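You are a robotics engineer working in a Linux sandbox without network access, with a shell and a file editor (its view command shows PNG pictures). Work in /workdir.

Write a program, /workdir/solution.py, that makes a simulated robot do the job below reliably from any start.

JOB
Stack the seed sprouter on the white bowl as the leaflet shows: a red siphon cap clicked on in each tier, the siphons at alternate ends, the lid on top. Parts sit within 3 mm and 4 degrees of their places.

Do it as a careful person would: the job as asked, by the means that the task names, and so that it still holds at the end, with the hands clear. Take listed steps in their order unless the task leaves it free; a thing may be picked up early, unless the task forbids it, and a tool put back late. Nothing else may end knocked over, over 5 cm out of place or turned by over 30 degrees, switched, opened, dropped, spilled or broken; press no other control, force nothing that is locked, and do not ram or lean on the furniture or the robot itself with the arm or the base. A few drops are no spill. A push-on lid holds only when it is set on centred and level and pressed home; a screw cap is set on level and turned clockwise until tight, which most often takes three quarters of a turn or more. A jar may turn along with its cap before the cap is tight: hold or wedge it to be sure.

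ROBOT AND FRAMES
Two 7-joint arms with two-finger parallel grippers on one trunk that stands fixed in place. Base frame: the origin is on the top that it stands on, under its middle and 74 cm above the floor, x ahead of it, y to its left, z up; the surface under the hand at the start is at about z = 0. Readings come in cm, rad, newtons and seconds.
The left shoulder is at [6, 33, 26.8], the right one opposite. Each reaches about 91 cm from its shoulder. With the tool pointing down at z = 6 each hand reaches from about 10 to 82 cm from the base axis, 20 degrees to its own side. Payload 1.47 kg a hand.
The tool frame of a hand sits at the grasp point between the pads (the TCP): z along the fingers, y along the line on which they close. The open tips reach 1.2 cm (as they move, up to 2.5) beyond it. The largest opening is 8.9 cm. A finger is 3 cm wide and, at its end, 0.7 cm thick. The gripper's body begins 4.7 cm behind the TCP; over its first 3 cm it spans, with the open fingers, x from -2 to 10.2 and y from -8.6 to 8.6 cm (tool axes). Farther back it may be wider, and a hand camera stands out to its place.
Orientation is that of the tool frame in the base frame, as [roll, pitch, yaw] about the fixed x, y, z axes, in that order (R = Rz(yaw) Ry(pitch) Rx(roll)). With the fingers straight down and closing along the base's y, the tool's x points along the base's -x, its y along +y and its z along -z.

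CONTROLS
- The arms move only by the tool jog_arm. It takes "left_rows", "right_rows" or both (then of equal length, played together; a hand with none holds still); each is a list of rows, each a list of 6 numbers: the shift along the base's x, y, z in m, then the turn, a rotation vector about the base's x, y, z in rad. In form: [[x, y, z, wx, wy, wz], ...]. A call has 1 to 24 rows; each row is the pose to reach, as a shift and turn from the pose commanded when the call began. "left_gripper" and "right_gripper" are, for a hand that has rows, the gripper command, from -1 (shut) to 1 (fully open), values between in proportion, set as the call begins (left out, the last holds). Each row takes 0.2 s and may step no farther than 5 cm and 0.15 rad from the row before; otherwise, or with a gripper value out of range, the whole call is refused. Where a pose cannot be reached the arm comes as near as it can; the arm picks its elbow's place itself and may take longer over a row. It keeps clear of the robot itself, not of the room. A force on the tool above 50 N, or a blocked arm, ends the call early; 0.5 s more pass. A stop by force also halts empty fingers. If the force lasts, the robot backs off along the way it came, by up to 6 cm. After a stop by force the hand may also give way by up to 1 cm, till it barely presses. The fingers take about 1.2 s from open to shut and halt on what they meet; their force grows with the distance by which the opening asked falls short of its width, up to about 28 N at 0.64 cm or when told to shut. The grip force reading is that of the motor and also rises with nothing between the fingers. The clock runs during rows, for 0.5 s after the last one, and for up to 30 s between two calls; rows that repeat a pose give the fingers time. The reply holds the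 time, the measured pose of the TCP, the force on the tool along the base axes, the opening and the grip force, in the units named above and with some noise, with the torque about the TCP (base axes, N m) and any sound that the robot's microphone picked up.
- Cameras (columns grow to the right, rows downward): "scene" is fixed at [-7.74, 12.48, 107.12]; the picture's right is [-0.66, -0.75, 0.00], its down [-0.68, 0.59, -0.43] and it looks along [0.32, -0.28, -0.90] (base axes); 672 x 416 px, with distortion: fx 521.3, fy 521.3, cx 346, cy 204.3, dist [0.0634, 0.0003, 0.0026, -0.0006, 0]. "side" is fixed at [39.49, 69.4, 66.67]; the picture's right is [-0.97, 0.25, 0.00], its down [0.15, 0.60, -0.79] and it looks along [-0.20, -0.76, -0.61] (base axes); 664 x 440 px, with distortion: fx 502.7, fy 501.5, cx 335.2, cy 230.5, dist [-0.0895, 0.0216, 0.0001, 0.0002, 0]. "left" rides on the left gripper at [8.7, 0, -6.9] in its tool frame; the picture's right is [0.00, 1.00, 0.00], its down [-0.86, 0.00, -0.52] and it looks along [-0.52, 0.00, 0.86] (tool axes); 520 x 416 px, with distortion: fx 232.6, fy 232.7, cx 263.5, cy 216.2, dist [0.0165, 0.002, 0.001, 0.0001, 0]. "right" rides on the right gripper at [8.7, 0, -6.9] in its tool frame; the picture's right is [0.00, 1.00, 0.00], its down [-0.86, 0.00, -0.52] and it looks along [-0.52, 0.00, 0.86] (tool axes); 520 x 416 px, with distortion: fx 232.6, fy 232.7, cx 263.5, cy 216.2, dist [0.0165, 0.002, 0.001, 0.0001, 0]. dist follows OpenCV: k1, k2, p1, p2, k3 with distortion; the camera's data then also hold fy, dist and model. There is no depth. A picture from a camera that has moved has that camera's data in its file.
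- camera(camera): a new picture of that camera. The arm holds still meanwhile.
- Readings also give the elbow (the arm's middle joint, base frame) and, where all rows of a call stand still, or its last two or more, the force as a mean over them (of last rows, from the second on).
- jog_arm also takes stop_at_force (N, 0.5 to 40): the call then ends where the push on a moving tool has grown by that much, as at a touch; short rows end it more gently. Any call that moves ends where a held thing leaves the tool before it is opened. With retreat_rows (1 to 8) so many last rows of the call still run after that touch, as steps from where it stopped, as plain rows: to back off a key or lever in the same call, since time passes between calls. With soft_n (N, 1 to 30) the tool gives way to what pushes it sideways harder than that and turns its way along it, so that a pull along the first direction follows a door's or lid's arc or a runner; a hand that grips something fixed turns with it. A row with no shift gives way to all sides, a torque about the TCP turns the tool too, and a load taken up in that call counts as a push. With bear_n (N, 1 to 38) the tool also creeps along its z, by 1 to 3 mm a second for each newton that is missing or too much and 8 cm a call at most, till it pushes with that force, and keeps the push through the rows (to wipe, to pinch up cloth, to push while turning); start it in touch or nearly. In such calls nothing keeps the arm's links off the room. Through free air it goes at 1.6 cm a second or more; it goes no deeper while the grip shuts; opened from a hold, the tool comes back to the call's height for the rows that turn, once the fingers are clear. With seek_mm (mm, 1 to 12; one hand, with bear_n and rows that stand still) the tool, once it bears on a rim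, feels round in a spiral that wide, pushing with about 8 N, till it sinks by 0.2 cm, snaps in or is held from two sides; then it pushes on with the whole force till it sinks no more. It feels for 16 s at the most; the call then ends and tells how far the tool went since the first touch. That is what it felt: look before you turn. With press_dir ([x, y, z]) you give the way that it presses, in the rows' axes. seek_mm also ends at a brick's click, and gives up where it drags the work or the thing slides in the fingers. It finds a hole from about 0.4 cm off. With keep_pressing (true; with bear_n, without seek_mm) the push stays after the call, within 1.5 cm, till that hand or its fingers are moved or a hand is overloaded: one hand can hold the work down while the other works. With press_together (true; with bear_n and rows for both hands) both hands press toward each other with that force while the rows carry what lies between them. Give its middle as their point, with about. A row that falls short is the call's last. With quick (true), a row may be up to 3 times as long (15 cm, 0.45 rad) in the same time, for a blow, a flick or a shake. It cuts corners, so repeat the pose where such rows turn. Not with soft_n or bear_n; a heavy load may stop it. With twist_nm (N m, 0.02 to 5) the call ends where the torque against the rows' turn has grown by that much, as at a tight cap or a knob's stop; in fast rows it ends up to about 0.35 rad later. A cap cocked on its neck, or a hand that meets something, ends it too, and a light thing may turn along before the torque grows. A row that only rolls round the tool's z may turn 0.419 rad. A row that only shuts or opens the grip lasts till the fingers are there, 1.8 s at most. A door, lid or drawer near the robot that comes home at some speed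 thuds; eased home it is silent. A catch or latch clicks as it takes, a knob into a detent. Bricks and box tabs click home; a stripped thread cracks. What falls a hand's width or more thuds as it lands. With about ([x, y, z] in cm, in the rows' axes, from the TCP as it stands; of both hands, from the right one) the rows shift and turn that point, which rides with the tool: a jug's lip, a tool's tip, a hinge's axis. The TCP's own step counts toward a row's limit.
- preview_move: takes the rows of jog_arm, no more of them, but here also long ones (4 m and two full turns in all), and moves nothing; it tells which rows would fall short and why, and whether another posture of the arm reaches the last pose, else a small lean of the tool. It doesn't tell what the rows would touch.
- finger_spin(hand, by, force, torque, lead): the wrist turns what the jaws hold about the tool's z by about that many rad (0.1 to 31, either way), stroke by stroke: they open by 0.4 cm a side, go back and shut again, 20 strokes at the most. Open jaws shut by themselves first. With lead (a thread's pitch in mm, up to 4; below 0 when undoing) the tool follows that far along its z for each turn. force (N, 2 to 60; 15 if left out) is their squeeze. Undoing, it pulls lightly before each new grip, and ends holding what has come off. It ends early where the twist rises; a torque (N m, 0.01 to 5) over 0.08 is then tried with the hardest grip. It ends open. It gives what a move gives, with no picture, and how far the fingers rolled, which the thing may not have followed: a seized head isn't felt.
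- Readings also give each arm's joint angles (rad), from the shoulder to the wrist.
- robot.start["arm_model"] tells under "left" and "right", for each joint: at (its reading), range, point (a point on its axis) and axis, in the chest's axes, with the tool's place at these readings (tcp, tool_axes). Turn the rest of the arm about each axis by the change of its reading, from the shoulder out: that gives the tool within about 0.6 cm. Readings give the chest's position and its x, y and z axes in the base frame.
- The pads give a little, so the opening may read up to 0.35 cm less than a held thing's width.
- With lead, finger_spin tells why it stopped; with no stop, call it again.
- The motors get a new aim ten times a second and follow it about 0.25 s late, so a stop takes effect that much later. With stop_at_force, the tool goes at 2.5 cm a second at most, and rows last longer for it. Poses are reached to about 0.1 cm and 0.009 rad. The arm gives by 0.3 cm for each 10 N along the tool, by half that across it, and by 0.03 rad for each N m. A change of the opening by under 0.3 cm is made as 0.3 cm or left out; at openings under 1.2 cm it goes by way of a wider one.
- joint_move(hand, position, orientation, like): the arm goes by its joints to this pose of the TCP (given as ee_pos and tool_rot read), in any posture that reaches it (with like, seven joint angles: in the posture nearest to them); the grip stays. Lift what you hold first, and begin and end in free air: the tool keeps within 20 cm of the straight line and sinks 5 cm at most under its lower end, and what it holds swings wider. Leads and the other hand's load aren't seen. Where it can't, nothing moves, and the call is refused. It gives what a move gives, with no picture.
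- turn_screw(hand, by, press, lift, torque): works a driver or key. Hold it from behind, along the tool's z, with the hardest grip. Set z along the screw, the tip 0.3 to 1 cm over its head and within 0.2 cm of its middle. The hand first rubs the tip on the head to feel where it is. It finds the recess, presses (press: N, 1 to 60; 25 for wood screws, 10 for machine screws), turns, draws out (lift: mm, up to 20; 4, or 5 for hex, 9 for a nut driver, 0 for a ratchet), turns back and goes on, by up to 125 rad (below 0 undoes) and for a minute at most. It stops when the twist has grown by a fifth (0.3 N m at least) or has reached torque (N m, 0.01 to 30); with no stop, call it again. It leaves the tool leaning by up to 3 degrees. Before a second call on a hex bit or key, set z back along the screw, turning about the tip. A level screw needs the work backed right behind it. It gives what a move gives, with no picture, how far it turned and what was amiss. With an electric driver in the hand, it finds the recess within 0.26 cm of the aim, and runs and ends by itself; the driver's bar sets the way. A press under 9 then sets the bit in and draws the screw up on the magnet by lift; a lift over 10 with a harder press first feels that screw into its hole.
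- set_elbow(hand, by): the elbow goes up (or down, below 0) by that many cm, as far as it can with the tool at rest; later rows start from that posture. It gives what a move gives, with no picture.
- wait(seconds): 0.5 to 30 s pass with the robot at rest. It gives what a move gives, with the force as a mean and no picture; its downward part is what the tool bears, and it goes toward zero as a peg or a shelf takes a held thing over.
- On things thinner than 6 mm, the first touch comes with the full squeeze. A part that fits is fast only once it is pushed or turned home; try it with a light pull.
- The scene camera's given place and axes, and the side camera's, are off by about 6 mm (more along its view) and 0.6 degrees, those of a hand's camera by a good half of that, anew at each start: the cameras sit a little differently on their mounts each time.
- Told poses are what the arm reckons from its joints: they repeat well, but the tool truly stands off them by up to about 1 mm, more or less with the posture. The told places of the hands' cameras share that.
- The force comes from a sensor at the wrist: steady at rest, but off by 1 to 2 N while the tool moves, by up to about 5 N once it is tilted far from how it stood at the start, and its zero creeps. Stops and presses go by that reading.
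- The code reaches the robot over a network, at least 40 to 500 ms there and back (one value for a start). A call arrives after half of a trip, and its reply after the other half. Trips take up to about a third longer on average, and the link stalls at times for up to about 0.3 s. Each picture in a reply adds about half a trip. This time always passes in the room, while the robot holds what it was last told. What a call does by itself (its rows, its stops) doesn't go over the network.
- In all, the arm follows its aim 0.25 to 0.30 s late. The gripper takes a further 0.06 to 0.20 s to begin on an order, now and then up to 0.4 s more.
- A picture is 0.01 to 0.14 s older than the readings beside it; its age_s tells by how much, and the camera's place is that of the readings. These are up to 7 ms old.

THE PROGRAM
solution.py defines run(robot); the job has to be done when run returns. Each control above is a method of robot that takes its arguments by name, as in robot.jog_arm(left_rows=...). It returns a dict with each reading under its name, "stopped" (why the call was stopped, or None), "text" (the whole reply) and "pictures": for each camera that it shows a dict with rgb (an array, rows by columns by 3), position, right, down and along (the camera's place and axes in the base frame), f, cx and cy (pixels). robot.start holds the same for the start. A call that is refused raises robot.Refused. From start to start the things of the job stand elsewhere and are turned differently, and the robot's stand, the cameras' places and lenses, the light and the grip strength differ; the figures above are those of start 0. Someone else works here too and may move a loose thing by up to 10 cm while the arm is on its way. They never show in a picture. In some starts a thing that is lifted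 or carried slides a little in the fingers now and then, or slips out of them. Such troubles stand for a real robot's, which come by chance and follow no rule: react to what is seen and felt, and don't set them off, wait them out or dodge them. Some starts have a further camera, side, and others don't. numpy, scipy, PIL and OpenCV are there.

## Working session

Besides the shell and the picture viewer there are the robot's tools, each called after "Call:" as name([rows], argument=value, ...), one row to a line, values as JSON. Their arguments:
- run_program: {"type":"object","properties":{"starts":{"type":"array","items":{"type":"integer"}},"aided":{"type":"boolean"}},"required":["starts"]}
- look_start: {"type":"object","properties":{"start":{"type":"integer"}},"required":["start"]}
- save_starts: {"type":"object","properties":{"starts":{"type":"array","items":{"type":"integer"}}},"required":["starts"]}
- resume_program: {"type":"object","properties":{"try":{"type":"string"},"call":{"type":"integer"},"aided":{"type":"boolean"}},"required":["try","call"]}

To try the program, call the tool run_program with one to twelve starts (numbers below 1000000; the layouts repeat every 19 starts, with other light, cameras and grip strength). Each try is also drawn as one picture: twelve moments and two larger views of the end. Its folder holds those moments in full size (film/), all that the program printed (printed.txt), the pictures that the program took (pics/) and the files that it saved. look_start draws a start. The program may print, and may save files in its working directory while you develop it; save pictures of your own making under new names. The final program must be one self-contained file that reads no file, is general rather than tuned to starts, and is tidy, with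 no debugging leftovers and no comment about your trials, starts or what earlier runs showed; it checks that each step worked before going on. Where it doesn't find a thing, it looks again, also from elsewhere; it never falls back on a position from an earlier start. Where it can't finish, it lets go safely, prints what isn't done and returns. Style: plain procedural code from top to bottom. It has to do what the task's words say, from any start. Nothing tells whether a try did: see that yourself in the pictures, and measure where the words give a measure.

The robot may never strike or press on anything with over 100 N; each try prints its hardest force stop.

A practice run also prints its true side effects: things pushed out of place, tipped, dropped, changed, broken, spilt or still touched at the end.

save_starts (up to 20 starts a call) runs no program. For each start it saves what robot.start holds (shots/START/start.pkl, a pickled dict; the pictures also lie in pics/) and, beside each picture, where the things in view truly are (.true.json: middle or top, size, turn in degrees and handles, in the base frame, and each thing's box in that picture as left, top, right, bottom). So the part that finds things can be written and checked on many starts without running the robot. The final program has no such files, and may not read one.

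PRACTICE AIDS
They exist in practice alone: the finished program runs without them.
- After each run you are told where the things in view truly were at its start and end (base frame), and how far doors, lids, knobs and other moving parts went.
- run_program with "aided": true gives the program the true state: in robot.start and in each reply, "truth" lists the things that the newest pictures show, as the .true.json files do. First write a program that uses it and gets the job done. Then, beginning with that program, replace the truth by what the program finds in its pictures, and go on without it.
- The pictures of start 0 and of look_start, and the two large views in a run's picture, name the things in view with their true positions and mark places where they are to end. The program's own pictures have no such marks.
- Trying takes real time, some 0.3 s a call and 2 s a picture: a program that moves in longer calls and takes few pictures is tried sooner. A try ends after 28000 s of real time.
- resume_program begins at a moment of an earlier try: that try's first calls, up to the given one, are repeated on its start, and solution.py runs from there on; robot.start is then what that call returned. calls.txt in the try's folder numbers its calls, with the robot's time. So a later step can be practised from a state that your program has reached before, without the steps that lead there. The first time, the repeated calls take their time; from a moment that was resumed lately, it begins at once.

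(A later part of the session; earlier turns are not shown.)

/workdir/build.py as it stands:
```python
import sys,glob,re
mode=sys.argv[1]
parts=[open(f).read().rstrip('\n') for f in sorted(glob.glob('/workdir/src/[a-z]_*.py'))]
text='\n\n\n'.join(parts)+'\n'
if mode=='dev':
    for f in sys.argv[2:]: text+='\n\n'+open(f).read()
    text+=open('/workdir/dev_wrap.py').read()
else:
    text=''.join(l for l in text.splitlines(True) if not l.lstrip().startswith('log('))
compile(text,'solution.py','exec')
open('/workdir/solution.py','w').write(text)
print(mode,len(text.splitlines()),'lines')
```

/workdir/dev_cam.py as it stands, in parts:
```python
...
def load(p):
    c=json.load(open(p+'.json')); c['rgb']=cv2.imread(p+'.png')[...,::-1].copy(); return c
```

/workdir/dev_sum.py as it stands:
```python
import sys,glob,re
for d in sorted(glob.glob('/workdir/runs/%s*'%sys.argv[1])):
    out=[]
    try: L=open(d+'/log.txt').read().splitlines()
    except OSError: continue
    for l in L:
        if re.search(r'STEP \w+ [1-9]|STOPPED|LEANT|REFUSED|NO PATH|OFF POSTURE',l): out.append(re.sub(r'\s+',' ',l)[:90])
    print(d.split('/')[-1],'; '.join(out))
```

View /workdir/v/p.png

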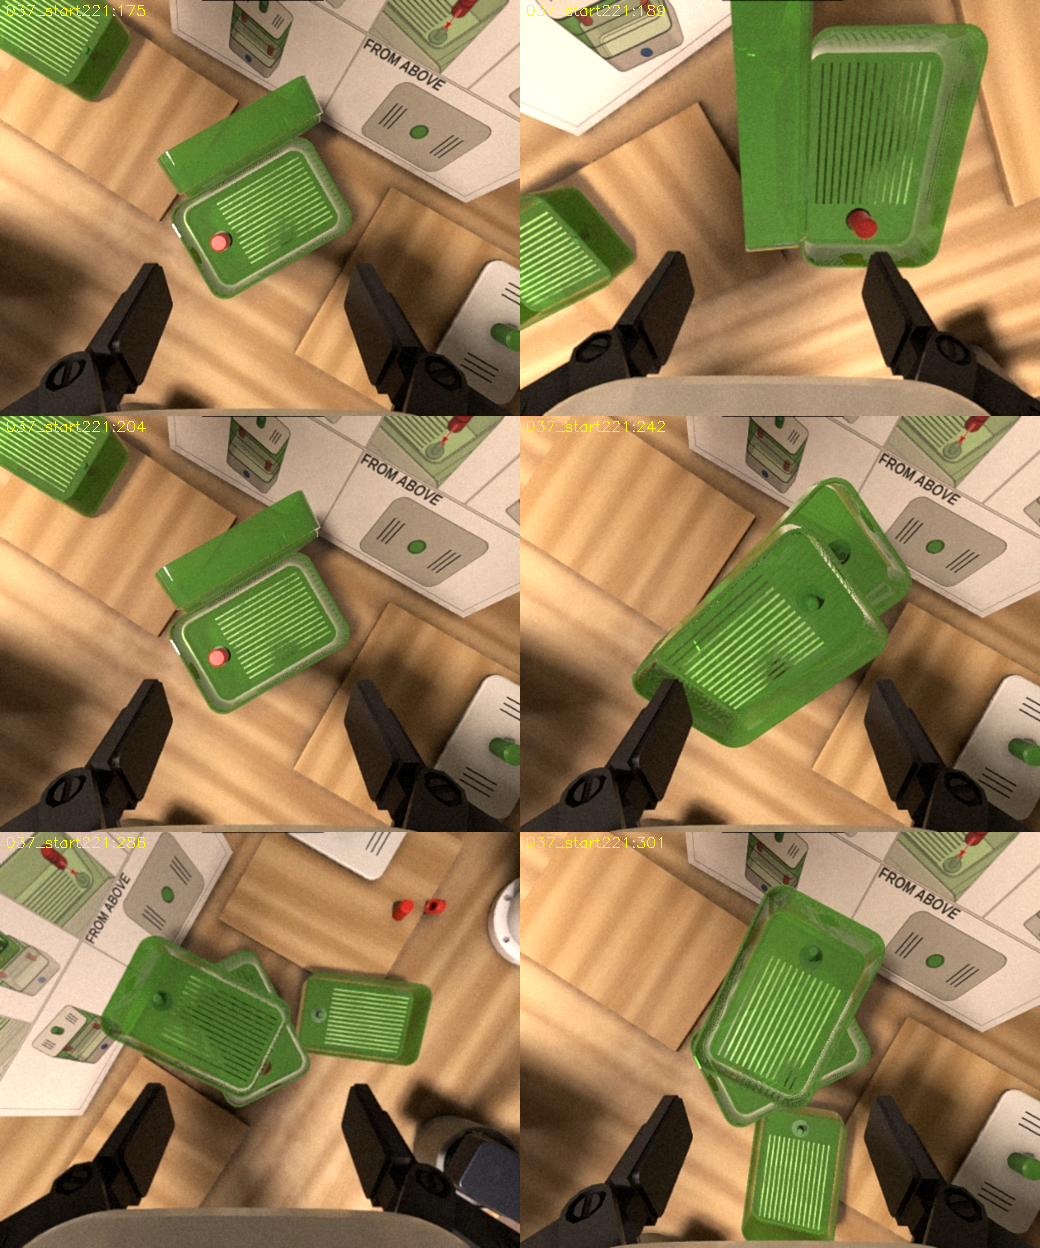

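```bash
cd /workdir && cat src/d_look.py
```

```text
# ---------------------------------------------------------------- looking about

def busy_penalty(hand):
    """It is worth a little to go on with the arm that is at work."""
    return 0.6 * (np.abs(joints(hand) - PARKED).max() < 0.2)


def aim(target, eyes, hands=HANDS, most=22.0):
    """A plan to put a hand camera at one of these (cost, place), with the target well in its picture."""
    options = []
    for cost, place in eyes:
        sight = unit(target - place)
        for lean in (CAMERA_SLANT, 12.0, -8.0):
            for yaw in range(0, 360, 30):
                R = tool_axes(yaw, lean)
                off = np.degrees(np.arccos(min(1.0, sight @ R @ CAMERA_ALONG)))
                if off < most and sight @ R @ CAMERA_DOWN < 0.15:
                    options.append({"cost": cost + off / 50, "route": [(place - R @ CAMERA_PLACE, R)]})
    return cheapest(choose(hand, [{**option, "cost": option["cost"] + busy_penalty(hand)} for option in options],
                           WIDE, floor=SAFE_HEIGHT + 0.4) for hand in hands)


def look(plan):
    if not (plan and travel(plan)):
        return None
    set_gap(plan["hand"], WIDE)
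    return take_picture(plan["hand"])


def look_down(target, height, hands=HANDS):
    eyes = [(np.hypot(x, y) / 3 + up / 5, target + [x, y, height + up])
            for x, y in ((0, 0), (3, 0), (0, 3), (0, -3), (7, 0)) for up in (0, 4)]
    return look(aim(target, eyes, hands))


def nearer_hand(item):
    return "left" if item["p"][1] > 0 else "right"


def box_round(item, reach):
    x, y, _ = item["p"]
    return x - reach, x + reach, y - reach, y + reach


def same_way(item, like):
    """These things look the same after half a turn: take the way round that is nearer to the known one."""
    return item if item["R"][:, 0] @ like["R"][:, 0] > 0 else {**item, "R": item["R"] @ turn("z", 180)}


def well_seen(item, share=0.6):
    return item is not None and item["found"] > share and item["spread"] < 0.25


def stack_top():
    return stack_parts()[-1]


def note_stack(top):
    yaw = yaw_of(top["R"]) + 180 * max(state["level"] - 1, 0)
    state["bowl"] = thing("bowl", top["p"] - UP * TIER_RISE * state["level"], turn("z", yaw))
    if state["level"] == 0 or np.linalg.norm(top["p"][:2] - state["plumb"]) > 0.5:
        state["plumb"] = top["p"][:2]


def find_stack(view):
    """Measure the stack's top rim anew; someone may have shifted it."""
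    top = stack_top()
    doubt = (1, 1, 0.1, 0.003, 0.003, 0.1)
    seen = fit([view], top, doubt, rim_only=True)
    if not well_seen(seen, 0.75):
        view = hide(view, [state["leaflet"]])
        rough = find_trays([view], top["kind"], top["p"][2], box_round(top, 12), 1)[0]
        again = fit([view], same_way(rough, top), doubt, rim_only=True)
        seen = again if again["found"] > seen["found"] else seen
    log("   stack", seen["p"], yaw_of(seen["R"]), "shift", seen["p"] - top["p"], "found", seen["found"], seen["spread"], "tilt", tilt_of(seen["R"]), off_truth(seen))
    if not well_seen(seen, 0.55) or abs(seen["p"][2] - top["p"][2]) > 0.5:
        return False
    note_stack(seen)
    return True


def extra_views():
    """Pictures from over the corners and the middle of the table."""
    views = []
    for x, y in ((22, 40), (45, 45), (33, 0), (14, -14), (24, state["side"] + 14), (48, state["side"] + 16)):
        views.append(look_down(np.array([x, y, 0.0]), 34))
    return [view for view in views if view]


def survey(thorough=False):
    """Find roughly all that is not stacked yet; tells whether all of it was found."""
    views = extra_views() if thorough else []
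    for hand in sorted(HANDS, key=busy_penalty) * 2:
        go_to(hand, LOOKOUT)
    for hand in HANDS:
        set_gap(hand, WIDE)
        views.append(take_picture(hand))
    if state["leaflet"] is None:
        state["leaflet"] = find_leaflet(views)
        state["side"], state["end"] = find_table_ends(views)
        if state["leaflet"] is not None:
            state["front"] = state["leaflet"]["p"][0] + LEAFLET_DEPTH
    views = [hide(view, [state["leaflet"]]) for view in views]
    table = (6, state["front"] - 5, state["side"] + 3, state["end"] - 3)
    lid = find_trays(views, "lid", BOARD + DEPTH["lid"], table, 1)[0]
    state["lid"] = lid if lid["score"] > 0.55 else None
    if state["level"] == 0 and state["astray"] is None:
        bowl = find_trays([hide(view, [state["lid"]]) for view in views], "bowl", BOWL_HEIGHT, table, 1)[0]
        if bowl["score"] > 0.5 and (state["bowl"] is None or np.linalg.norm(bowl["p"] - state["bowl"]["p"]) > 3):
            state["bowl"] = same_way(bowl, state["bowl"] or bowl)
    others = [hide(view, stack_parts() + [state["lid"]]) for view in views]
    tiers = find_trays(others, "tier", BOARD + DEPTH["tier"], table, 5)
    taken = [item["p"] for item in stack_parts() + [state["lid"]] if item is not None] + list(SHOULDER.values())
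    state["tiers"] = [tier for tier in tiers if tier["score"] > 0.42
                      and all(np.linalg.norm((tier["p"] - p)[:2]) > 6 for p in taken)][:3 - state["level"]]
    state["caps"] = []
    for view in sorted(views, key=lambda view: eye(view)[1]):
        for spot in red_spots(hide(view, stack_parts()), 1.5):
            x, y, _ = spot["p"]
            known = [cap for cap in state["caps"] if cap["source"] is not view]
            if -12 < x < state["front"] + 3 and state["side"] - 3 < y < state["end"] + 1:
                if all(np.linalg.norm(cap["p"] - spot["p"]) > 3 for cap in known):
                    state["caps"].append({**thing("cap", spot["p"], np.eye(3)), "source": view})
    log("survey", *[(t["kind"], t["p"], round(t["score"], 2)) for t in [lid] + tiers], "caps", [c["p"] for c in state["caps"]], "bowl", state["bowl"] and state["bowl"]["p"], state["side"], state["end"])
    return all_found()


def all_found():
    loose = len(state["tiers"]) + len(state["caps"]) + (state["lid"] is not None) + (state["astray"] is not None)
    return state["bowl"] is not None and loose + state["level"] + state["clicked"] + state["capped"] >= 7


def bowl_views(hand):
    """Where to look at the bowl from: near and far, off the picture's middle, and from both long sides."""
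    bowl = state["bowl"]
    outward = heading_of(bowl["p"] - SHOULDER[hand])
    views = []
    for yaw, aside, height in ((130, 0, 17), (0, 11, 24), (0, -11, 24), (-130, 0, 19)):
        options = []
        for swing in (0, 20, -20, 40, -40):
            for lean in (CAMERA_SLANT, 18.0):
                R = tool_axes(outward + yaw + swing, lean)
                place = bowl["p"] + UP * height + aside * R[:, 1]
                options.append({"cost": abs(swing) / 40 + (lean < 20), "route": [(place - R @ CAMERA_PLACE, R)]})
        views.append(options)
    for side in (90, -90):
        options = []
        for swing in (0, 15, -15, 30, -30):
            for slant in (44, 36):
                R = tool_axes(yaw_of(bowl["R"]) + side + swing, CAMERA_SLANT - slant)
                route = [(bowl["p"] - R @ (22 * CAMERA_ALONG + CAMERA_PLACE), R)]
                options.append({"cost": abs(swing) / 30 + (slant < 40), "route": route})
        views.insert(1 if (yaw_of(bowl["R"]) + side - outward) % 360 < 180 else -1, options)
    return views


def calibrate(hand):
    """Learn how the hand's camera really sits, from the bowl; also see on which side the bowl's blue dot is."""
    sightings, plans = [], bowl_views(hand)
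    for options in plans:
        view = look(choose(hand, options, WIDE, floor=SAFE_HEIGHT + 0.4))
        if view is None:
            continue
        view = hide(view, [state["leaflet"], state["lid"]])
        rough = same_way(find_trays([view], "bowl", BOWL_HEIGHT, box_round(state["bowl"], 12), 1)[0], state["bowl"])
        seen = fit([view], rough, (2, 2, 1, 0.02, 0.02, 0.2), rim_only=True)
        log("   bowl", seen["p"], yaw_of(seen["R"]), rough["score"], seen["found"], seen["spread"])
        if rough["score"] > 0.4 and np.linalg.norm((rough["p"] - state["bowl"]["p"])[:2]) > 3:
            state["bowl"] = rough
            return False
        if well_seen(seen):
            sightings.append((view, seen["edges"][0]))
    if len(sightings) < 4:
        return False
    bowl, agree = fit_mount(hand, state["bowl"], sightings)
    if not agree:
        state["mount"][hand] = np.zeros(6)
        return False
    state["dot"] += sum(dot_votes(view, bowl) for view, _ in sightings)
    note_stack(bowl)
    return True


def measure_tray(view, item):
    """A loose tier or the lid in a near picture, wherever it now stands."""
    kind = item["kind"]
    masked = hide(view, [o for o in obstacles([item]) if o["kind"] in ("leaflet", "bowl")])
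    seen = fit([view], item, STANDING[kind])
    if not well_seen(seen, 0.8):
        for rough in find_trays([masked], kind, item["p"][2], box_round(item, 12), 2):
            taken = any(np.linalg.norm((rough["p"] - o["p"])[:2]) < 4 for o in obstacles([item]) if o["kind"] == kind)
            for doubt in (STANDING[kind], (3, 3, 3, 0.3, 0.3, 0.3)) if rough["score"] > 0.35 and not taken else ():
                again = fit([view], same_way(rough, item), doubt, (20, 12, 6, 3, 2, 2))
                seen = again if again["found"] > seen["found"] + 0.05 else seen
    log("  ", kind, seen["p"], yaw_of(seen["R"]), "tilt", tilt_of(seen["R"]), "shift", seen["p"] - item["p"], "found", seen["found"], seen["spread"], off_truth(seen))
    if not well_seen(seen):
        return None
    shift = np.linalg.norm((seen["p"] - item["p"])[:2])
    item.update(p=seen["p"], R=seen["R"])
    return shift


def inspect_tray(item):
    """Look at a loose tier or the lid from straight above; of a tier, also see at which end its spigot is."""
    votes = 0.0
    for height in (18, 21, 16, 24):
        view = look_down(item["p"], height, [nearer_hand(item)]) or look_down(item["p"], height)
        shift = measure_tray(view, item) if view else None
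        if shift is None or shift > 2.5:
            continue
        votes += spigot_votes(view, item) if item["kind"] == "tier" else 9.0
        if abs(votes) > 1.5:
            item["R"] = item["R"] @ turn("z", 0 if votes > 0 else 180)
            return True
    return False


def nearest_spot(view, cap, reach=12.0):
    """The red spot that is this cap, and none of the others."""
    others = [c for c in state["caps"] if c is not cap]
    spots = red_spots(hide(view, [state["leaflet"]]), cap["p"][2])
    if state["clicked"] == state["level"] or cap["p"][2] < BOWL_HEIGHT:
        spots = [s for s in spots if all(sample(hide(view, stack_parts())["free"], s["pixel"][None]) > 0)]
    spots = [s for s in spots if np.linalg.norm(s["p"] - cap["p"]) < min(
        [reach] + [max(d, 12 * (d > 2.5)) for d in (np.linalg.norm((s["p"] - c["p"])[:2]) for c in others)])]
    return min(spots, key=lambda spot: np.linalg.norm(spot["p"] - cap["p"]), default=None)


def cap_eyes(cap, views, ends):
    """Places to see a cap from: in free sight, well apart from the earlier ones and, if asked, facing an end."""
    eyes = []
    blocking = obstacles([cap])
    for slant in (0, 20, 35, 48):
        for heading in range(0, 360, 30) if slant else (0,):
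            way = turn("z", heading) @ turn("y", slant) @ UP
            line = cap["p"] + np.linspace(1.5, 16, 20)[:, None] * way
            nearest = min([np.degrees(np.arccos(min(1, way @ unit(eye(view) - cap["p"])))) for view in views] + [40])
            room = min([distance_to(item, line).min() for item in blocking] + [1.6])
            facing = abs(way @ cap["R"][:, 2]) if ends else 1.0
            if room > 0.4 and nearest > 18 and facing > 0.45:
                cost = (40 - nearest) / 12 + 2.5 * (1.6 - room) + 8 * max(0.72 - facing, 0)
                cost += 0 if views else slant / 30
                eyes += [(cost, cap["p"] + 19 * way), (cost + 0.5, cap["p"] + 23 * way)]
    return eyes


def inspect_cap(cap, hands=HANDS):
    """Look at a cap from several sides till its place and axis are known; also try to see which end is open."""
    views, spots, missed, known = [], [], [], False
    for looks in range(7):
        plan = aim(cap["p"], cap_eyes(cap, views + missed, known), [views[0]["name"]] if views else hands)
        if known and (plan is None or plan["cost"] > 6 or len(views) > 3):
            break
        if plan is None and views:
            hands, views, spots = [other(views[0]["name"])], [], []
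            continue
        view = look(plan)
        if view is None:
            continue
        spot = nearest_spot(view, cap)
        if spot is None:
            missed.append(view)
            if len(missed) > 1:
                return False
            continue
        if np.linalg.norm(spot["p"] - cap["p"]) > 2.5:
            views, spots, known = [], [], False
            cap["p"] = spot["p"]
            continue
        views, spots = views + [view], spots + [spot]
        if len(views) == 1:
            cap["p"] = spot["p"]
            continue
        seen = fit_cap(views[-3:], spots[-3:])
        log("   cap", seen["p"], seen["R"][:, 2], "found", seen["found"], seen["spread"], off_truth(seen))
        known = well_seen(seen, 0.7 if looks < 3 else 0.55) and seen["p"][2] > 0.3
        if not known:
            views, spots = views[-1:], spots[-1:]
            continue
        votes = sum(hole_votes(view, seen) for view in views)
        cap.update(p=seen["p"], R=seen["R"] @ turn("x", 0 if votes >= 0 else 180), sure=abs(votes) >= 0.8)
        if cap["sure"]:
            break
    return known
```

```bash
cd /workdir && python build.py dev && rm -rf /tmp/src_038 && cp -r src /tmp/src_038
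```

```text
dev 2083 lines
```

Call:
run_program(starts=[218,220,222,223,224,225,229,230,231,232,233,234])

```text
start 218: the program ran to its end; ended at 778 s after 555 calls; force stops 0; side effects: none; picture: runs/038_start218/film.png
truly, at the start (base frame, cm): drip bowl middle [33.0, -4.8, 2.4], turned -54.0 degrees; sprouting tier middle [36.6, 12.5, 2.9], turned -2.0 degrees; sprouting tier middle [45.4, 27.3, 2.9], turned 72.0 degrees; sprouting tier middle [39.9, -22.8, 2.9], turned 0.0 degrees; sprouter lid middle [37.8, -40.4, 2.4], turned -156.0 degrees; siphon cap middle [29.7, -20.1, 1.8], turned -38.0 degrees; siphon cap middle [30.0, -28.4, 1.8], turned 63.0 degrees; siphon cap middle [19.0, -36.2, 0.9], turned -165.0 degrees; siphon board middle [36.9, -29.4, 0.5], turned -90.0 degrees; tray board middle [36.8, 19.1, 0.5], turned -92.0 degrees; sprouter leaflet middle [61.3, -8.2, 13.3], turned -88.0 degrees
truly, at the end (base frame, cm): drip bowl middle [33.0, -4.8, 2.4], turned -54.0 degrees; sprouting tier middle [33.0, -4.8, 9.6], turned 127.0 degrees; sprouting tier middle [33.1, -4.8, 13.0], turned -53.0 degrees; sprouting tier middle [33.0, -4.8, 6.2], turned -53.0 degrees; sprouter lid middle [33.0, -4.8, 15.9], turned -53.0 degrees; siphon cap middle [35.9, -8.7, 6.1], turned 67.0 degrees; siphon cap middle [30.1, -0.9, 9.5], turned -73.0 degrees; siphon cap middle [36.0, -8.6, 12.9], turned -76.0 degrees; siphon board middle [36.9, -29.4, 0.5], turned -90.0 degrees; tray board middle [36.8, 19.1, 0.5], turned -92.0 degrees
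The sprouter is stacked.
cpu 31.3

start 220: the program ran to its end; ended at 824 s after 612 calls; force stops 0; side effects: none; picture: runs/038_start220/film.png
truly, at the start (base frame, cm): drip bowl middle [25.6, 9.7, 2.4], turned -99.0 degrees; sprouting tier middle [27.2, 27.0, 2.9], turned -5.0 degrees; sprouting tier middle [27.7, 44.7, 2.9], turned -77.0 degrees; sprouting tier middle [31.1, -7.7, 2.9], turned -1.0 degrees; sprouter lid middle [32.0, -24.8, 2.4], turned 12.0 degrees; siphon cap middle [21.0, -6.4, 1.8], turned 60.0 degrees; siphon cap middle [18.8, -14.1, 2.0], turned -91.0 degrees; siphon cap middle [10.9, -21.4, 0.9], turned -134.0 degrees; sprouter leaflet middle [49.7, 21.4, 13.3], turned -90.0 degrees; tray board middle [27.8, 33.5, 0.5], turned -95.0 degrees; siphon board middle [28.0, -14.3, 0.5], turned -91.0 degrees
truly, at the end (base frame, cm): drip bowl middle [25.6, 9.7, 2.4], turned -99.0 degrees; sprouting tier middle [25.5, 9.7, 9.6], turned 81.0 degrees; sprouting tier middle [25.5, 9.7, 13.0], turned -99.0 degrees; sprouting tier middle [25.6, 9.7, 6.2], turned -98.0 degrees; sprouter lid middle [25.5, 9.8, 15.9], turned 81.0 degrees; siphon cap middle [24.9, 5.0, 6.1], turned -47.0 degrees; siphon cap middle [26.3, 14.4, 9.5], turned -10.0 degrees; siphon cap middle [24.7, 5.0, 12.9], turned -43.0 degrees; sprouter leaflet middle [49.7, 21.4, 13.3], turned -90.0 degrees; tray board middle [27.8, 33.5, 0.5], turned -95.0 degrees; siphon board middle [28.0, -14.3, 0.5], turned -91.0 degrees
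The sprouter is stacked.
cpu 26.1

start 222: the program ran to its end; ended at 678 s after 512 calls; force stops 0; side effects: none; picture: runs/038_start222/film.png
truly, at the start (base frame, cm): drip bowl middle [35.5, 3.7, 2.4], turned 23.0 degrees; sprouting tier middle [39.7, 21.6, 2.9], turned 11.0 degrees; sprouting tier middle [36.2, 37.7, 2.9], turned 126.0 degrees; sprouting tier middle [41.8, -13.5, 2.9], turned -170.0 degrees; sprouter lid middle [42.1, -28.8, 2.4], turned -86.0 degrees; siphon cap middle [27.7, -13.4, 2.0], turned -90.0 degrees; siphon cap middle [30.7, -21.8, 1.8], turned -136.0 degrees; siphon cap middle [20.9, -25.8, 0.9], turned 70.0 degrees; sprouter leaflet middle [62.4, 0.6, 13.3], turned -87.0 degrees; tray board middle [38.5, 28.1, 0.5], turned -79.0 degrees; siphon board middle [36.9, -19.4, 0.5], turned -90.0 degrees
truly, at the end (base frame, cm): drip bowl middle [35.6, 3.7, 2.4], turned 23.0 degrees; sprouting tier middle [35.7, 3.8, 9.6], turned -157.0 degrees; sprouting tier middle [35.7, 3.9, 13.0], turned 23.0 degrees; sprouting tier middle [35.6, 3.8, 6.2], turned 23.0 degrees; sprouter lid middle [35.6, 3.9, 15.9], turned 23.0 degrees; siphon cap middle [40.0, 5.7, 6.1], turned -150.0 degrees; siphon cap middle [31.3, 1.9, 9.5], turned 169.0 degrees; siphon cap middle [40.1, 5.7, 12.9], turned -173.0 degrees; tray board middle [38.5, 28.1, 0.5], turned -79.0 degrees; siphon board middle [36.9, -19.4, 0.5], turned -90.0 degrees
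The sprouter is stacked.
cpu 25.0

start 223: the program ran to its end; ended at 606 s after 443 calls; force stops 0; side effects: none; picture: runs/038_start223/film.png
truly, at the start (base frame, cm): drip bowl middle [27.2, -4.8, 2.4], turned 41.0 degrees; sprouting tier middle [33.1, 12.8, 2.9], turned -3.0 degrees; sprouting tier middle [31.9, 30.9, 2.9], turned 8.0 degrees; sprouting tier middle [36.6, -23.0, 2.9], turned 94.0 degrees; sprouter lid middle [39.6, -42.8, 2.3], turned 134.0 degrees; siphon cap middle [25.2, -24.3, 1.8], turned -7.0 degrees; siphon cap middle [22.7, -29.4, 2.0], turned -90.0 degrees; siphon cap middle [24.2, -37.5, 1.8], turned 52.0 degrees; sprouter leaflet middle [56.0, -4.6, 13.3], turned -90.0 degrees; siphon board middle [31.9, -29.4, 0.5], turned -90.0 degrees; tray board middle [33.5, 19.3, 0.5], turned -93.0 degrees
truly, at the end (base frame, cm): drip bowl middle [27.2, -4.8, 2.4], turned 40.0 degrees; sprouting tier middle [27.2, -4.9, 9.6], turned -140.0 degrees; sprouting tier middle [27.3, -4.8, 13.0], turned 40.0 degrees; sprouting tier middle [27.2, -4.8, 6.2], turned 40.0 degrees; sprouter lid middle [27.3, -4.8, 15.9], turned -140.0 degrees; siphon cap middle [30.9, -1.7, 6.1], turned -170.0 degrees; siphon cap middle [23.6, -8.0, 9.5], turned -124.0 degrees; siphon cap middle [30.9, -1.7, 12.9], turned -4.0 degrees; siphon board middle [31.9, -29.4, 0.5], turned -90.0 degrees; tray board middle [33.5, 19.3, 0.5], turned -93.0 degrees; sprouter leaflet middle [56.0, -4.6, 13.3], turned -90.0 degrees
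The sprouter is stacked.
cpu 18.6

start 224: the program ran to its end; ended at 1258 s after 697 calls; force stops 0; side effects: none; picture: runs/038_start224/film.png
truly, at the start (base frame, cm): drip bowl middle [29.4, 4.6, 2.4], turned -94.0 degrees; sprouting tier middle [27.5, 20.8, 2.9], turned -177.0 degrees; sprouting tier middle [27.9, 41.4, 2.9], turned 46.0 degrees; sprouting tier middle [34.1, -13.6, 2.9], turned -7.0 degrees; sprouter lid middle [34.5, -29.4, 2.4], turned -30.0 degrees; siphon cap middle [23.0, -7.8, 1.8], turned -33.0 degrees; siphon cap middle [22.9, -15.8, 1.8], turned -128.0 degrees; siphon cap middle [17.1, -21.2, 0.9], turned -83.0 degrees; sprouter leaflet middle [57.8, 3.6, 13.3], turned -89.0 degrees; siphon board middle [30.4, -19.8, 0.5], turned -97.0 degrees; tray board middle [29.9, 31.1, 0.5], turned -88.0 degrees
truly, at the end (base frame, cm): drip bowl middle [29.4, 4.6, 2.4], turned -94.0 degrees; sprouting tier middle [29.5, 4.6, 9.6], turned 86.0 degrees; sprouting tier middle [29.4, 4.6, 13.0], turned -94.0 degrees; sprouting tier middle [29.5, 4.6, 6.2], turned -94.0 degrees; sprouter lid middle [29.4, 4.6, 15.9], turned 86.0 degrees; siphon cap middle [29.2, -0.2, 6.1], turned -8.0 degrees; siphon cap middle [29.8, 9.4, 9.5], turned 4.0 degrees; siphon cap middle [29.1, -0.2, 12.9], turned -13.0 degrees; tray board middle [29.9, 31.1, 0.5], turned -88.0 degrees; siphon board middle [30.4, -19.9, 0.5], turned -97.0 degrees
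The sprouter is stacked.
cpu 37.1

start 225: the program ran to its end; ended at 625 s after 462 calls; force stops 0; side effects: none; picture: runs/038_start225/film.png
truly, at the start (base frame, cm): drip bowl middle [35.8, -2.3, 2.4], turned -109.0 degrees; sprouting tier middle [39.3, 16.0, 2.9], turned -1.0 degrees; sprouting tier middle [41.8, 34.0, 2.9], turned 63.0 degrees; sprouting tier middle [41.0, -20.0, 2.9], turned -2.0 degrees; sprouter lid middle [42.7, -37.4, 2.4], turned -151.0 degrees; siphon cap middle [29.0, -14.1, 1.8], turned -174.0 degrees; siphon cap middle [28.6, -26.2, 2.0], turned -92.0 degrees; siphon cap middle [28.5, -30.2, 1.8], turned -5.0 degrees; siphon board middle [37.8, -26.5, 0.5], turned -92.0 degrees; sprouter leaflet middle [61.9, -0.8, 13.3], turned -90.0 degrees; tray board middle [39.4, 22.6, 0.5], turned -91.0 degrees
truly, at the end (base frame, cm): drip bowl middle [35.8, -2.3, 2.4], turned -109.0 degrees; sprouting tier middle [35.9, -2.3, 9.6], turned 72.0 degrees; sprouting tier middle [35.8, -2.3, 13.0], turned -108.0 degrees; sprouting tier middle [35.9, -2.3, 6.2], turned -109.0 degrees; sprouter lid middle [35.7, -2.3, 15.9], turned -108.0 degrees; siphon cap middle [34.3, -6.9, 6.1], turned -69.0 degrees; siphon cap middle [37.4, 2.3, 9.5], turned -130.0 degrees; siphon cap middle [34.3, -6.9, 12.9], turned -76.0 degrees; siphon board middle [37.8, -26.5, 0.5], turned -92.0 degrees; tray board middle [39.4, 22.6, 0.5], turned -91.0 degrees
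The sprouter is stacked.
cpu 22.7

start 229: the program ran to its end; ended at 709 s after 495 calls; force stops 0; side effects: none; picture: runs/038_start229/film.png
truly, at the start (base frame, cm): drip bowl middle [32.2, 5.1, 2.4], turned -122.0 degrees; sprouting tier middle [34.6, 23.4, 2.9], turned -3.0 degrees; sprouting tier middle [35.3, 36.6, 2.9], turned -3.0 degrees; sprouting tier middle [34.9, -12.8, 2.9], turned 0.0 degrees; sprouter lid middle [40.2, -32.7, 2.3], turned 108.0 degrees; siphon cap middle [22.9, -10.2, 1.8], turned -130.0 degrees; siphon cap middle [22.7, -19.4, 2.0], turned -90.0 degrees; siphon cap middle [26.9, -23.8, 1.8], turned -1.0 degrees; siphon board middle [31.9, -19.4, 0.5], turned -90.0 degrees; sprouter leaflet middle [57.8, 2.4, 13.3], turned -88.0 degrees; tray board middle [35.0, 30.0, 0.5], turned -93.0 degrees
truly, at the end (base frame, cm): drip bowl middle [32.3, 5.1, 2.4], turned -122.0 degrees; sprouting tier middle [32.3, 5.1, 9.6], turned 58.0 degrees; sprouting tier middle [32.3, 5.1, 13.0], turned -122.0 degrees; sprouting tier middle [32.4, 5.1, 6.2], turned -122.0 degrees; sprouter lid middle [32.3, 5.1, 15.9], turned -122.0 degrees; siphon cap middle [29.8, 1.0, 6.1], turned -17.0 degrees; siphon cap middle [34.9, 9.2, 9.5], turned -134.0 degrees; siphon cap middle [29.8, 1.0, 12.9], turned -124.0 degrees; tray board middle [35.0, 30.0, 0.5], turned -93.0 degrees; siphon board middle [31.9, -19.4, 0.5], turned -90.0 degrees
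The sprouter is stacked.
cpu 22.7

start 230: the program ran to its end; ended at 954 s after 654 calls; force stops 0; side effects: none; picture: runs/038_start230/film.png
truly, at the start (base frame, cm): drip bowl middle [40.4, -4.9, 2.4], turned 72.0 degrees; sprouting tier middle [36.6, 13.7, 2.9], turned 0.0 degrees; sprouting tier middle [32.2, 28.8, 2.9], turned 46.0 degrees; sprouting tier middle [39.9, -22.8, 2.9], turned 0.0 degrees; sprouter lid middle [43.1, -39.7, 2.4], turned 108.0 degrees; siphon cap middle [29.3, -24.1, 1.8], turned 12.0 degrees; siphon cap middle [28.1, -32.3, 1.8], turned -153.0 degrees; siphon cap middle [22.8, -35.8, 1.1], turned -156.0 degrees; sprouter leaflet middle [62.0, -8.0, 13.3], turned -88.0 degrees; siphon board middle [36.9, -29.4, 0.5], turned -90.0 degrees; tray board middle [36.6, 20.3, 0.5], turned -90.0 degrees
truly, at the end (base frame, cm): drip bowl middle [35.3, -2.9, 2.4], turned 73.0 degrees; sprouting tier middle [35.3, -2.7, 9.6], turned -107.0 degrees; sprouting tier middle [35.3, -2.8, 13.0], turned 73.0 degrees; sprouting tier middle [35.3, -2.8, 6.2], turned 73.0 degrees; sprouter lid middle [35.3, -2.8, 15.9], turned -107.0 degrees; siphon cap middle [36.7, 1.8, 6.1], turned 76.0 degrees; siphon cap middle [33.9, -7.3, 9.5], turned 90.0 degrees; siphon cap middle [36.8, 1.8, 12.9], turned -54.0 degrees; siphon board middle [36.9, -29.4, 0.5], turned -90.0 degrees; tray board middle [36.6, 20.3, 0.5], turned -90.0 degrees
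The sprouter is stacked.
cpu 41.1

start 231: the program ran to its end; ended at 818 s after 512 calls; force stops 0; side effects: none; picture: runs/038_start231/film.png
truly, at the start (base frame, cm): drip bowl middle [38.8, -7.0, 2.4], turned -170.0 degrees; sprouting tier middle [34.8, 10.2, 2.9], turned -8.0 degrees; sprouting tier middle [36.9, 30.9, 2.9], turned -105.0 degrees; sprouting tier middle [39.9, -22.8, 2.9], turned 0.0 degrees; sprouter lid middle [43.2, -41.3, 2.4], turned -57.0 degrees; siphon cap middle [29.0, -20.4, 1.8], turned 62.0 degrees; siphon cap middle [27.7, -29.4, 2.0], turned -90.0 degrees; siphon cap middle [20.6, -35.3, 0.9], turned 68.0 degrees; sprouter leaflet middle [62.8, -2.1, 13.3], turned -90.0 degrees; siphon board middle [36.9, -29.4, 0.5], turned -90.0 degrees; tray board middle [37.8, 19.9, 0.5], turned -93.0 degrees
truly, at the end (base frame, cm): drip bowl middle [38.8, -7.0, 2.4], turned -170.0 degrees; sprouting tier middle [38.9, -7.0, 9.6], turned 10.0 degrees; sprouting tier middle [38.9, -7.1, 13.0], turned -171.0 degrees; sprouting tier middle [38.8, -7.0, 6.2], turned -170.0 degrees; sprouter lid middle [38.9, -7.1, 15.9], turned 10.0 degrees; siphon cap middle [34.1, -7.8, 6.1], turned -95.0 degrees; siphon cap middle [43.6, -6.2, 9.5], turned -146.0 degrees; siphon cap middle [34.1, -7.9, 12.9], turned -92.0 degrees; siphon board middle [36.9, -29.4, 0.5], turned -90.0 degrees; tray board middle [37.8, 19.9, 0.5], turned -93.0 degrees
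The sprouter is stacked.
cpu 25.4

start 232: the program ran to its end; ended at 792 s after 586 calls; force stops 0; side effects: none; picture: runs/038_start232/film.png
truly, at the start (base frame, cm): drip bowl middle [33.4, 5.1, 2.4], turned 113.0 degrees; sprouting tier middle [37.0, 22.6, 2.9], turned -2.0 degrees; sprouting tier middle [41.7, 40.7, 2.9], turned 73.0 degrees; sprouting tier middle [39.9, -12.8, 2.9], turned 0.0 degrees; sprouter lid middle [42.6, -28.3, 2.4], turned -82.0 degrees; siphon cap middle [27.6, -9.3, 1.8], turned -87.0 degrees; siphon cap middle [29.4, -17.9, 1.8], turned -26.0 degrees; siphon cap middle [23.1, -21.6, 1.1], turned -171.0 degrees; sprouter leaflet middle [62.5, 13.1, 13.3], turned -92.0 degrees; siphon board middle [36.9, -19.4, 0.5], turned -90.0 degrees; tray board middle [37.3, 29.2, 0.5], turned -92.0 degrees
truly, at the end (base frame, cm): drip bowl middle [33.4, 5.1, 2.4], turned 113.0 degrees; sprouting tier middle [33.4, 5.3, 9.6], turned -67.0 degrees; sprouting tier middle [33.4, 5.3, 13.0], turned 113.0 degrees; sprouting tier middle [33.4, 5.2, 6.2], turned 112.0 degrees; sprouter lid middle [33.5, 5.2, 15.9], turned -67.0 degrees; siphon cap middle [31.6, 9.7, 6.1], turned 143.0 degrees; siphon cap middle [35.2, 0.9, 9.5], turned 145.0 degrees; siphon cap middle [31.6, 9.7, 12.9], turned 105.0 degrees; tray board middle [37.3, 29.2, 0.5], turned -92.0 degrees; siphon board middle [36.9, -19.4, 0.5], turned -90.0 degrees; sprouter leaflet middle [62.5, 13.1, 13.3], turned -92.0 degrees
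The sprouter is stacked.
cpu 30.6

start 233: the program ran to its end; ended at 870 s after 510 calls; force stops 0; side effects: none; picture: runs/038_start233/film.png
truly, at the start (base frame, cm): drip bowl middle [36.8, 4.9, 2.4], turned -73.0 degrees; sprouting tier middle [33.8, 25.0, 2.9], turned 169.0 degrees; sprouting tier middle [44.7, 39.6, 2.9], turned 170.0 degrees; sprouting tier middle [39.9, -12.8, 2.9], turned 0.0 degrees; sprouter lid middle [42.4, -30.6, 2.4], turned 69.0 degrees; siphon cap middle [27.7, -13.4, 2.0], turned -90.0 degrees; siphon cap middle [30.8, -20.3, 1.8], turned 79.0 degrees; siphon cap middle [22.1, -29.7, 0.8], turned 57.0 degrees; sprouter leaflet middle [63.2, 1.0, 13.3], turned -91.0 degrees; tray board middle [39.0, 30.6, 0.5], turned -100.0 degrees; siphon board middle [36.9, -19.4, 0.5], turned -90.0 degrees
truly, at the end (base frame, cm): drip bowl middle [36.8, 4.9, 2.4], turned -73.0 degrees; sprouting tier middle [36.8, 4.9, 9.6], turned 107.0 degrees; sprouting tier middle [36.8, 4.8, 13.0], turned -73.0 degrees; sprouting tier middle [36.8, 5.0, 6.2], turned -73.0 degrees; sprouter lid middle [36.9, 4.8, 15.9], turned 107.0 degrees; siphon cap middle [38.2, 0.4, 6.1], turned -121.0 degrees; siphon cap middle [35.4, 9.5, 9.5], turned -93.0 degrees; siphon cap middle [38.2, 0.2, 12.9], turned 87.0 degrees; tray board middle [39.0, 30.6, 0.5], turned -100.0 degrees; siphon board middle [36.9, -19.4, 0.5], turned -90.0 degrees
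The sprouter is stacked.
cpu 21.7

start 234: the program ran to its end; ended at 698 s after 495 calls; force stops 0; side effects: none; picture: runs/038_start234/film.png
truly, at the start (base frame, cm): drip bowl middle [33.3, -3.4, 2.4], turned -72.0 degrees; sprouting tier middle [31.9, 18.6, 2.9], turned 10.0 degrees; sprouting tier middle [33.2, 30.3, 2.9], turned 10.0 degrees; sprouting tier middle [39.0, -22.3, 2.9], turned 6.0 degrees; sprouter lid middle [38.7, -41.9, 2.3], turned -16.0 degrees; siphon cap middle [29.0, -23.3, 1.8], turned 41.0 degrees; siphon cap middle [28.0, -28.9, 1.8], turned 22.0 degrees; siphon cap middle [19.5, -39.4, 0.9], turned -34.0 degrees; sprouter leaflet middle [62.2, -0.7, 13.3], turned -93.0 degrees; siphon board middle [36.6, -29.2, 0.5], turned -84.0 degrees; tray board middle [34.4, 23.8, 0.5], turned -80.0 degrees
truly, at the end (base frame, cm): drip bowl middle [33.3, -3.4, 2.4], turned -72.0 degrees; sprouting tier middle [33.3, -3.3, 9.6], turned 107.0 degrees; sprouting tier middle [33.3, -3.4, 13.0], turned -74.0 degrees; sprouting tier middle [33.2, -3.3, 6.2], turned -73.0 degrees; sprouter lid middle [33.3, -3.3, 15.9], turned 107.0 degrees; siphon cap middle [34.7, -7.9, 6.1], turned -8.0 degrees; siphon cap middle [31.9, 1.3, 9.5], turned -19.0 degrees; siphon cap middle [34.7, -8.0, 12.9], turned -96.0 degrees; tray board middle [34.4, 23.8, 0.5], turned -80.0 degrees; siphon board middle [36.6, -29.2, 0.5], turned -84.0 degrees
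The sprouter is stacked.
cpu 24.0
```

```bash
cd /workdir; python dev_sum.py 038 | cut -c1-500; grep -E "UNSETTLED|LEANT" runs/038*/log.txt | cut -c1-200; cat dev_wrap.py | head -80
```

```text
038_start218 [185 268s] OFF POSTURE left [ 0.94 -0.02 0.09 2.26 0. 0.9 0.1 ] [ 0.52 -0.02 0.51 2.26 0.0; [361 502s] STEP fit_siphon 1 level 3
038_start220 
038_start222 [136 177s] STEP fit_siphon 1 level 1
038_start223 
038_start224 [416 739s] STOPPED joint_move stopped (left hand): the held thing left the tool; the comma; [440 779s] STEP stack_tier 1 level 2; [516 923s] STEP fit_siphon 1 level 3
038_start225 
038_start229 [76 115s] OFF POSTURE right [ 0.96 0.03 0.09 2.32 -0. 0.79 0.04] [ 0.6 0.03 0.45 2.32 -0.0
038_start230 [21 30s] STEP get_ready 1 level 0; [145 218s] OFF POSTURE right [ 0.83 -0.02 -0.01 2.26 -0. 0.9 2.59] [ 0.48 -0.02 0.34 2.26 ; [162 240s] OFF POSTURE right [ 0.84 -0.01 -0.01 2.24 -0. 0.9 2.69] [ 0.49 -0.01 0.33 2.25 ; [407 593s] STEP fit_siphon 1 level 3; [451 654s] STEP fit_siphon 2 level 3
038_start231 [145 246s] STOPPED joint_move stopped (right hand): the held thing left the tool; the comm; [150 255s] OFF POSTURE right [ 0.29 -0.01 0.04 2.31 0.62 1.05 -2.14] [-0.68 -0.02 1.01 2.3; [168 278s] STEP fit_siphon 1 level 1; [507 809s] OFF POSTURE right [ 1.04 0.04 -0.03 2.03 -0.48 1.38 2.23] [ 0.74 0.04 0.28 2.03
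038_start232 [255 350s] STOPPED jog_arm stopped in row 2 (right hand): the held thing left the tool; th; [282 377s] STEP fit_siphon 1 level 2; [521 707s] OFF POSTURE right [ 0.96 -0.04 -0.06 2.08 -0. 1.1 -1.07] [ 0.66 -0.04 0.24 2.08
038_start233 [310 527s] STOPPED joint_move stopped (left hand): the held thing left the tool; the comma; [333 563s] STEP stack_tier 1 level 2
038_start234 

# ---- development harness (not part of the final program)
import pickle as _pickle, time as _time, traceback as _tb
np.set_printoptions(precision=2, suppress=True, linewidth=220, legacy="1.25")
_LOG = open('log.txt', 'w')
class _Rec:
    def __init__(self, robot):
        self._r = robot; self.start = robot.start; self.Refused = robot.Refused; self.tape = []; self.truth = robot.start.get('truth')
        self._keep('start', {}, robot.start)
    def _keep(self, name, kw, reply):
        r = {k: v for k, v in reply.items() if k != 'pictures'}
        r['pictures'] = {c: {k: (v if k != 'rgb' else int(v.astype(np.int64).sum())) for k, v in p.items()} for c, p in (reply.get('pictures') or {}).items()}
        self.tape.append((name, kw, r))
    def __getattr__(self, name):
        f = getattr(self._r, name)
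        def g(**kw):
            try: reply = f(**kw)
            except self.Refused as e:
                self.tape.append((name, kw, str(e))); raise
            self._keep(name, kw, reply)
            if name == 'camera': self.truth = reply.get('truth')
            if reply.get('stopped') and 'stop_at_force' not in kw: log('   STOPPED', name, reply['stopped'])
            for l in reply.get('text', '').split('\n'):
                if 'leant' in l: log('   LEANT', l); print('LEANT', len(self.tape) - 1, l)
            if 'heard' in reply.get('text', ''): log('   HEARD', [l for l in reply['text'].split('\n') if 'heard' in l], reply.get('heard'))
            return reply
        return g
def log(*a):
    r = state.get('robot')
    print('[%d %.0fs]' % (len(r.tape) - 1, state['read'].get('clock', 0)) if hasattr(r, 'tape') else '', *[round(float(x), 2) if isinstance(x, (float, np.floating)) else x for x in a], flush=True, file=_LOG)
def off_truth(item):
    t = getattr(state['robot'], 'truth', None)
    if not t: return ''
    name, dz = {'bowl': ('drip bowl', 2.4), 'tier': ('sprouting tier', 2), 'lid': ('sprouter lid', -0.55), 'cap': ('siphon cap', 0)}[item['kind']]
    mid = item['p'] - item['R'][:, 2] * dz
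    c = [x for x in t if x['name'] == name]
    if not c: return ''
    x = min(c, key=lambda x: np.linalg.norm(mid - x['centre']))
    return 'ERR %s yaw %.0f tilt %s' % (mid - x['centre'], wrap(yaw_of(item['R']) - x['yaw']) if item['kind'] != 'cap' else 0, x['tilt'])
_run = run
def run(robot):
    rec = _Rec(robot); t0 = _time.process_time()
    try:
        import signal as _sg
        def _late(*a): raise TimeoutError('dev watchdog')
        _sg.signal(_sg.SIGPROF, _late); _sg.setitimer(_sg.ITIMER_PROF, 400)
    except Exception as e: print('no watchdog', e)
    try: _run(rec)
    except Exception: print(_tb.format_exc())
    finally:
        print('cpu', round(_time.process_time() - t0, 1))
        if getattr(robot, 'replaying', 0) is not True: _pickle.dump(rec.tape, open('tape.pkl', 'wb'))
```

```bash
cd /workdir && cat dev_slips.py | head -40; cat > /tmp/t.py <<'E'
import pickle,glob,numpy as np,re
n=0;drops=[]
for d in sorted(glob.glob('runs/0[23][0-9]_start*')):
    if int(d.split('/')[1][:3])<25: continue
    try: tape=pickle.load(open(d+'/tape.pkl','rb'))
    except Exception as e: continue
    n+=1
    prev=None
    for k,(name,kw,r) in enumerate(tape):
        if isinstance(r,str): continue
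        if r.get('stopped') and 'left the tool' in r['stopped']:
            hand='left' if 'left hand' in r['stopped'] else 'right'
            g=prev[hand+'_finger_gap']
            drops.append((d[5:],k,'tier' if g<0.7 else 'cap' if g<1.9 else 'lid/cap',round(g,2),np.round(r[hand+'_ee_pos'],1).tolist()))
        if name=='joint_move':
            h=kw['hand']; f=np.linalg.norm(r[h+'_contact_force'])
            if f>7: print('FORCE',d,k,r[h+'_contact_force'])
        prev=r
print(n,len(drops))
for x in drops:
    if x[2]!='cap': print(x)
E
python /tmp/t.py
```

```text
import sys,pickle,glob
import numpy as np
np.set_printoptions(precision=1,suppress=True,linewidth=200)
for pat in sys.argv[1:]:
  for d in sorted(glob.glob(f'/workdir/runs/{pat}*')):
    try: tape=pickle.load(open(d+'/tape.pkl','rb'))
    except Exception: continue
    shut={}
    for n,(name,kw,r) in enumerate(tape):
        if isinstance(r,str): continue
        for h in('left','right'):
            if kw.get(h+'_gripper')==-1: shut[h]=(n,r['clock'],np.array(r[h+'_ee_pos']),r[h+'_finger_gap'])
        s=r.get('stopped') or ''
        if 'left the tool' in s:
            h='left' if 'left hand' in s else 'right'
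            k=shut[h]
            print(d[-12:],n,name,'gap',k[3],'dt %.1f'%(r['clock']-k[1]),'from',k[2],'at',np.array(r[h+'_ee_pos']))
FORCE runs/025_start100 457 [-8.5, 12.1, 6.2]
FORCE runs/025_start108 351 [-2.0, -7.4, 3.1]
FORCE runs/026_start119 394 [0.4, -8.5, 4.2]
FORCE runs/027_start132 446 [-2.3, -0.4, 13.2]
FORCE runs/028_start138 499 [-1.4, 10.3, 5.7]
FORCE runs/037_start221 228 [0.7, 1.5, 13.5]
145 48
('025_start100', 457, 'lid/cap', 2.35, [40.4, -8.4, 21.4])
('025_start102', 274, 'tier', 0.29, [33.4, 26.2, 11.1])
('025_start105', 482, 'lid/cap', 2.2, [30.9, 28.7, 15.2])
('025_start106', 306, 'tier', 0.27, [25.5, 32.0, 11.1])
('025_start108', 170, 'tier', 0.26, [42.6, 17.2, 11.2])
('025_start108', 351, 'tier', 0.26, [41.0, 20.7, 15.4])
('027_start132', 402, 'tier', 0.29, [19.3, 18.2, 20.5])
('027_start134', 74, 'tier', 0.28, [36.9, -7.9, 11.1])
('028_start132', 220, 'tier', 0.29, [29.8, 29.0, 11.2])
('028_start138', 499, 'lid/cap', 2.38, [43.6, -20.8, 15.2])
('028_start140', 68, 'tier', 0.29, [31.0, -2.2, 13.0])
('030_start152', 67, 'tier', 0.28, [28.0, -22.9, 11.2])
('030_start152', 417, 'tier', 0.56, [33.7, 29.2, 11.2])
('031_start164', 262, 'tier', 0.27, [34.1, 29.8, 11.3])
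('032_start171', 475, 'tier', 0.29, [33.6, 7.6, 16.9])
('032_start173', 340, 'tier', 0.27, [38.8, 10.9, 16.1])
('032_start173', 368, 'tier', 0.27, [40.1, 7.8, 18.4])
('033_start183', 255, 'tier', 0.29, [34.1, 29.8, 11.2])
('033_start190', 602, 'tier', 0.3, [31.6, 19.7, 11.3])
('034_start190', 499, 'lid/cap', 2.37, [36.7, -45.1, 14.6])
('034_start197', 287, 'tier', 0.28, [33.2, 26.2, 11.2])
('035_start204', 193, 'tier', 0.28, [35.6, 10.0, 14.8])
('037_start221', 167, 'tier', 0.3, [37.9, 9.8, 15.2])
('038_start224', 416, 'tier', 0.29, [36.8, 33.6, 13.5])
('038_start233', 310, 'tier', 0.29, [44.2, 28.7, 13.5])
```

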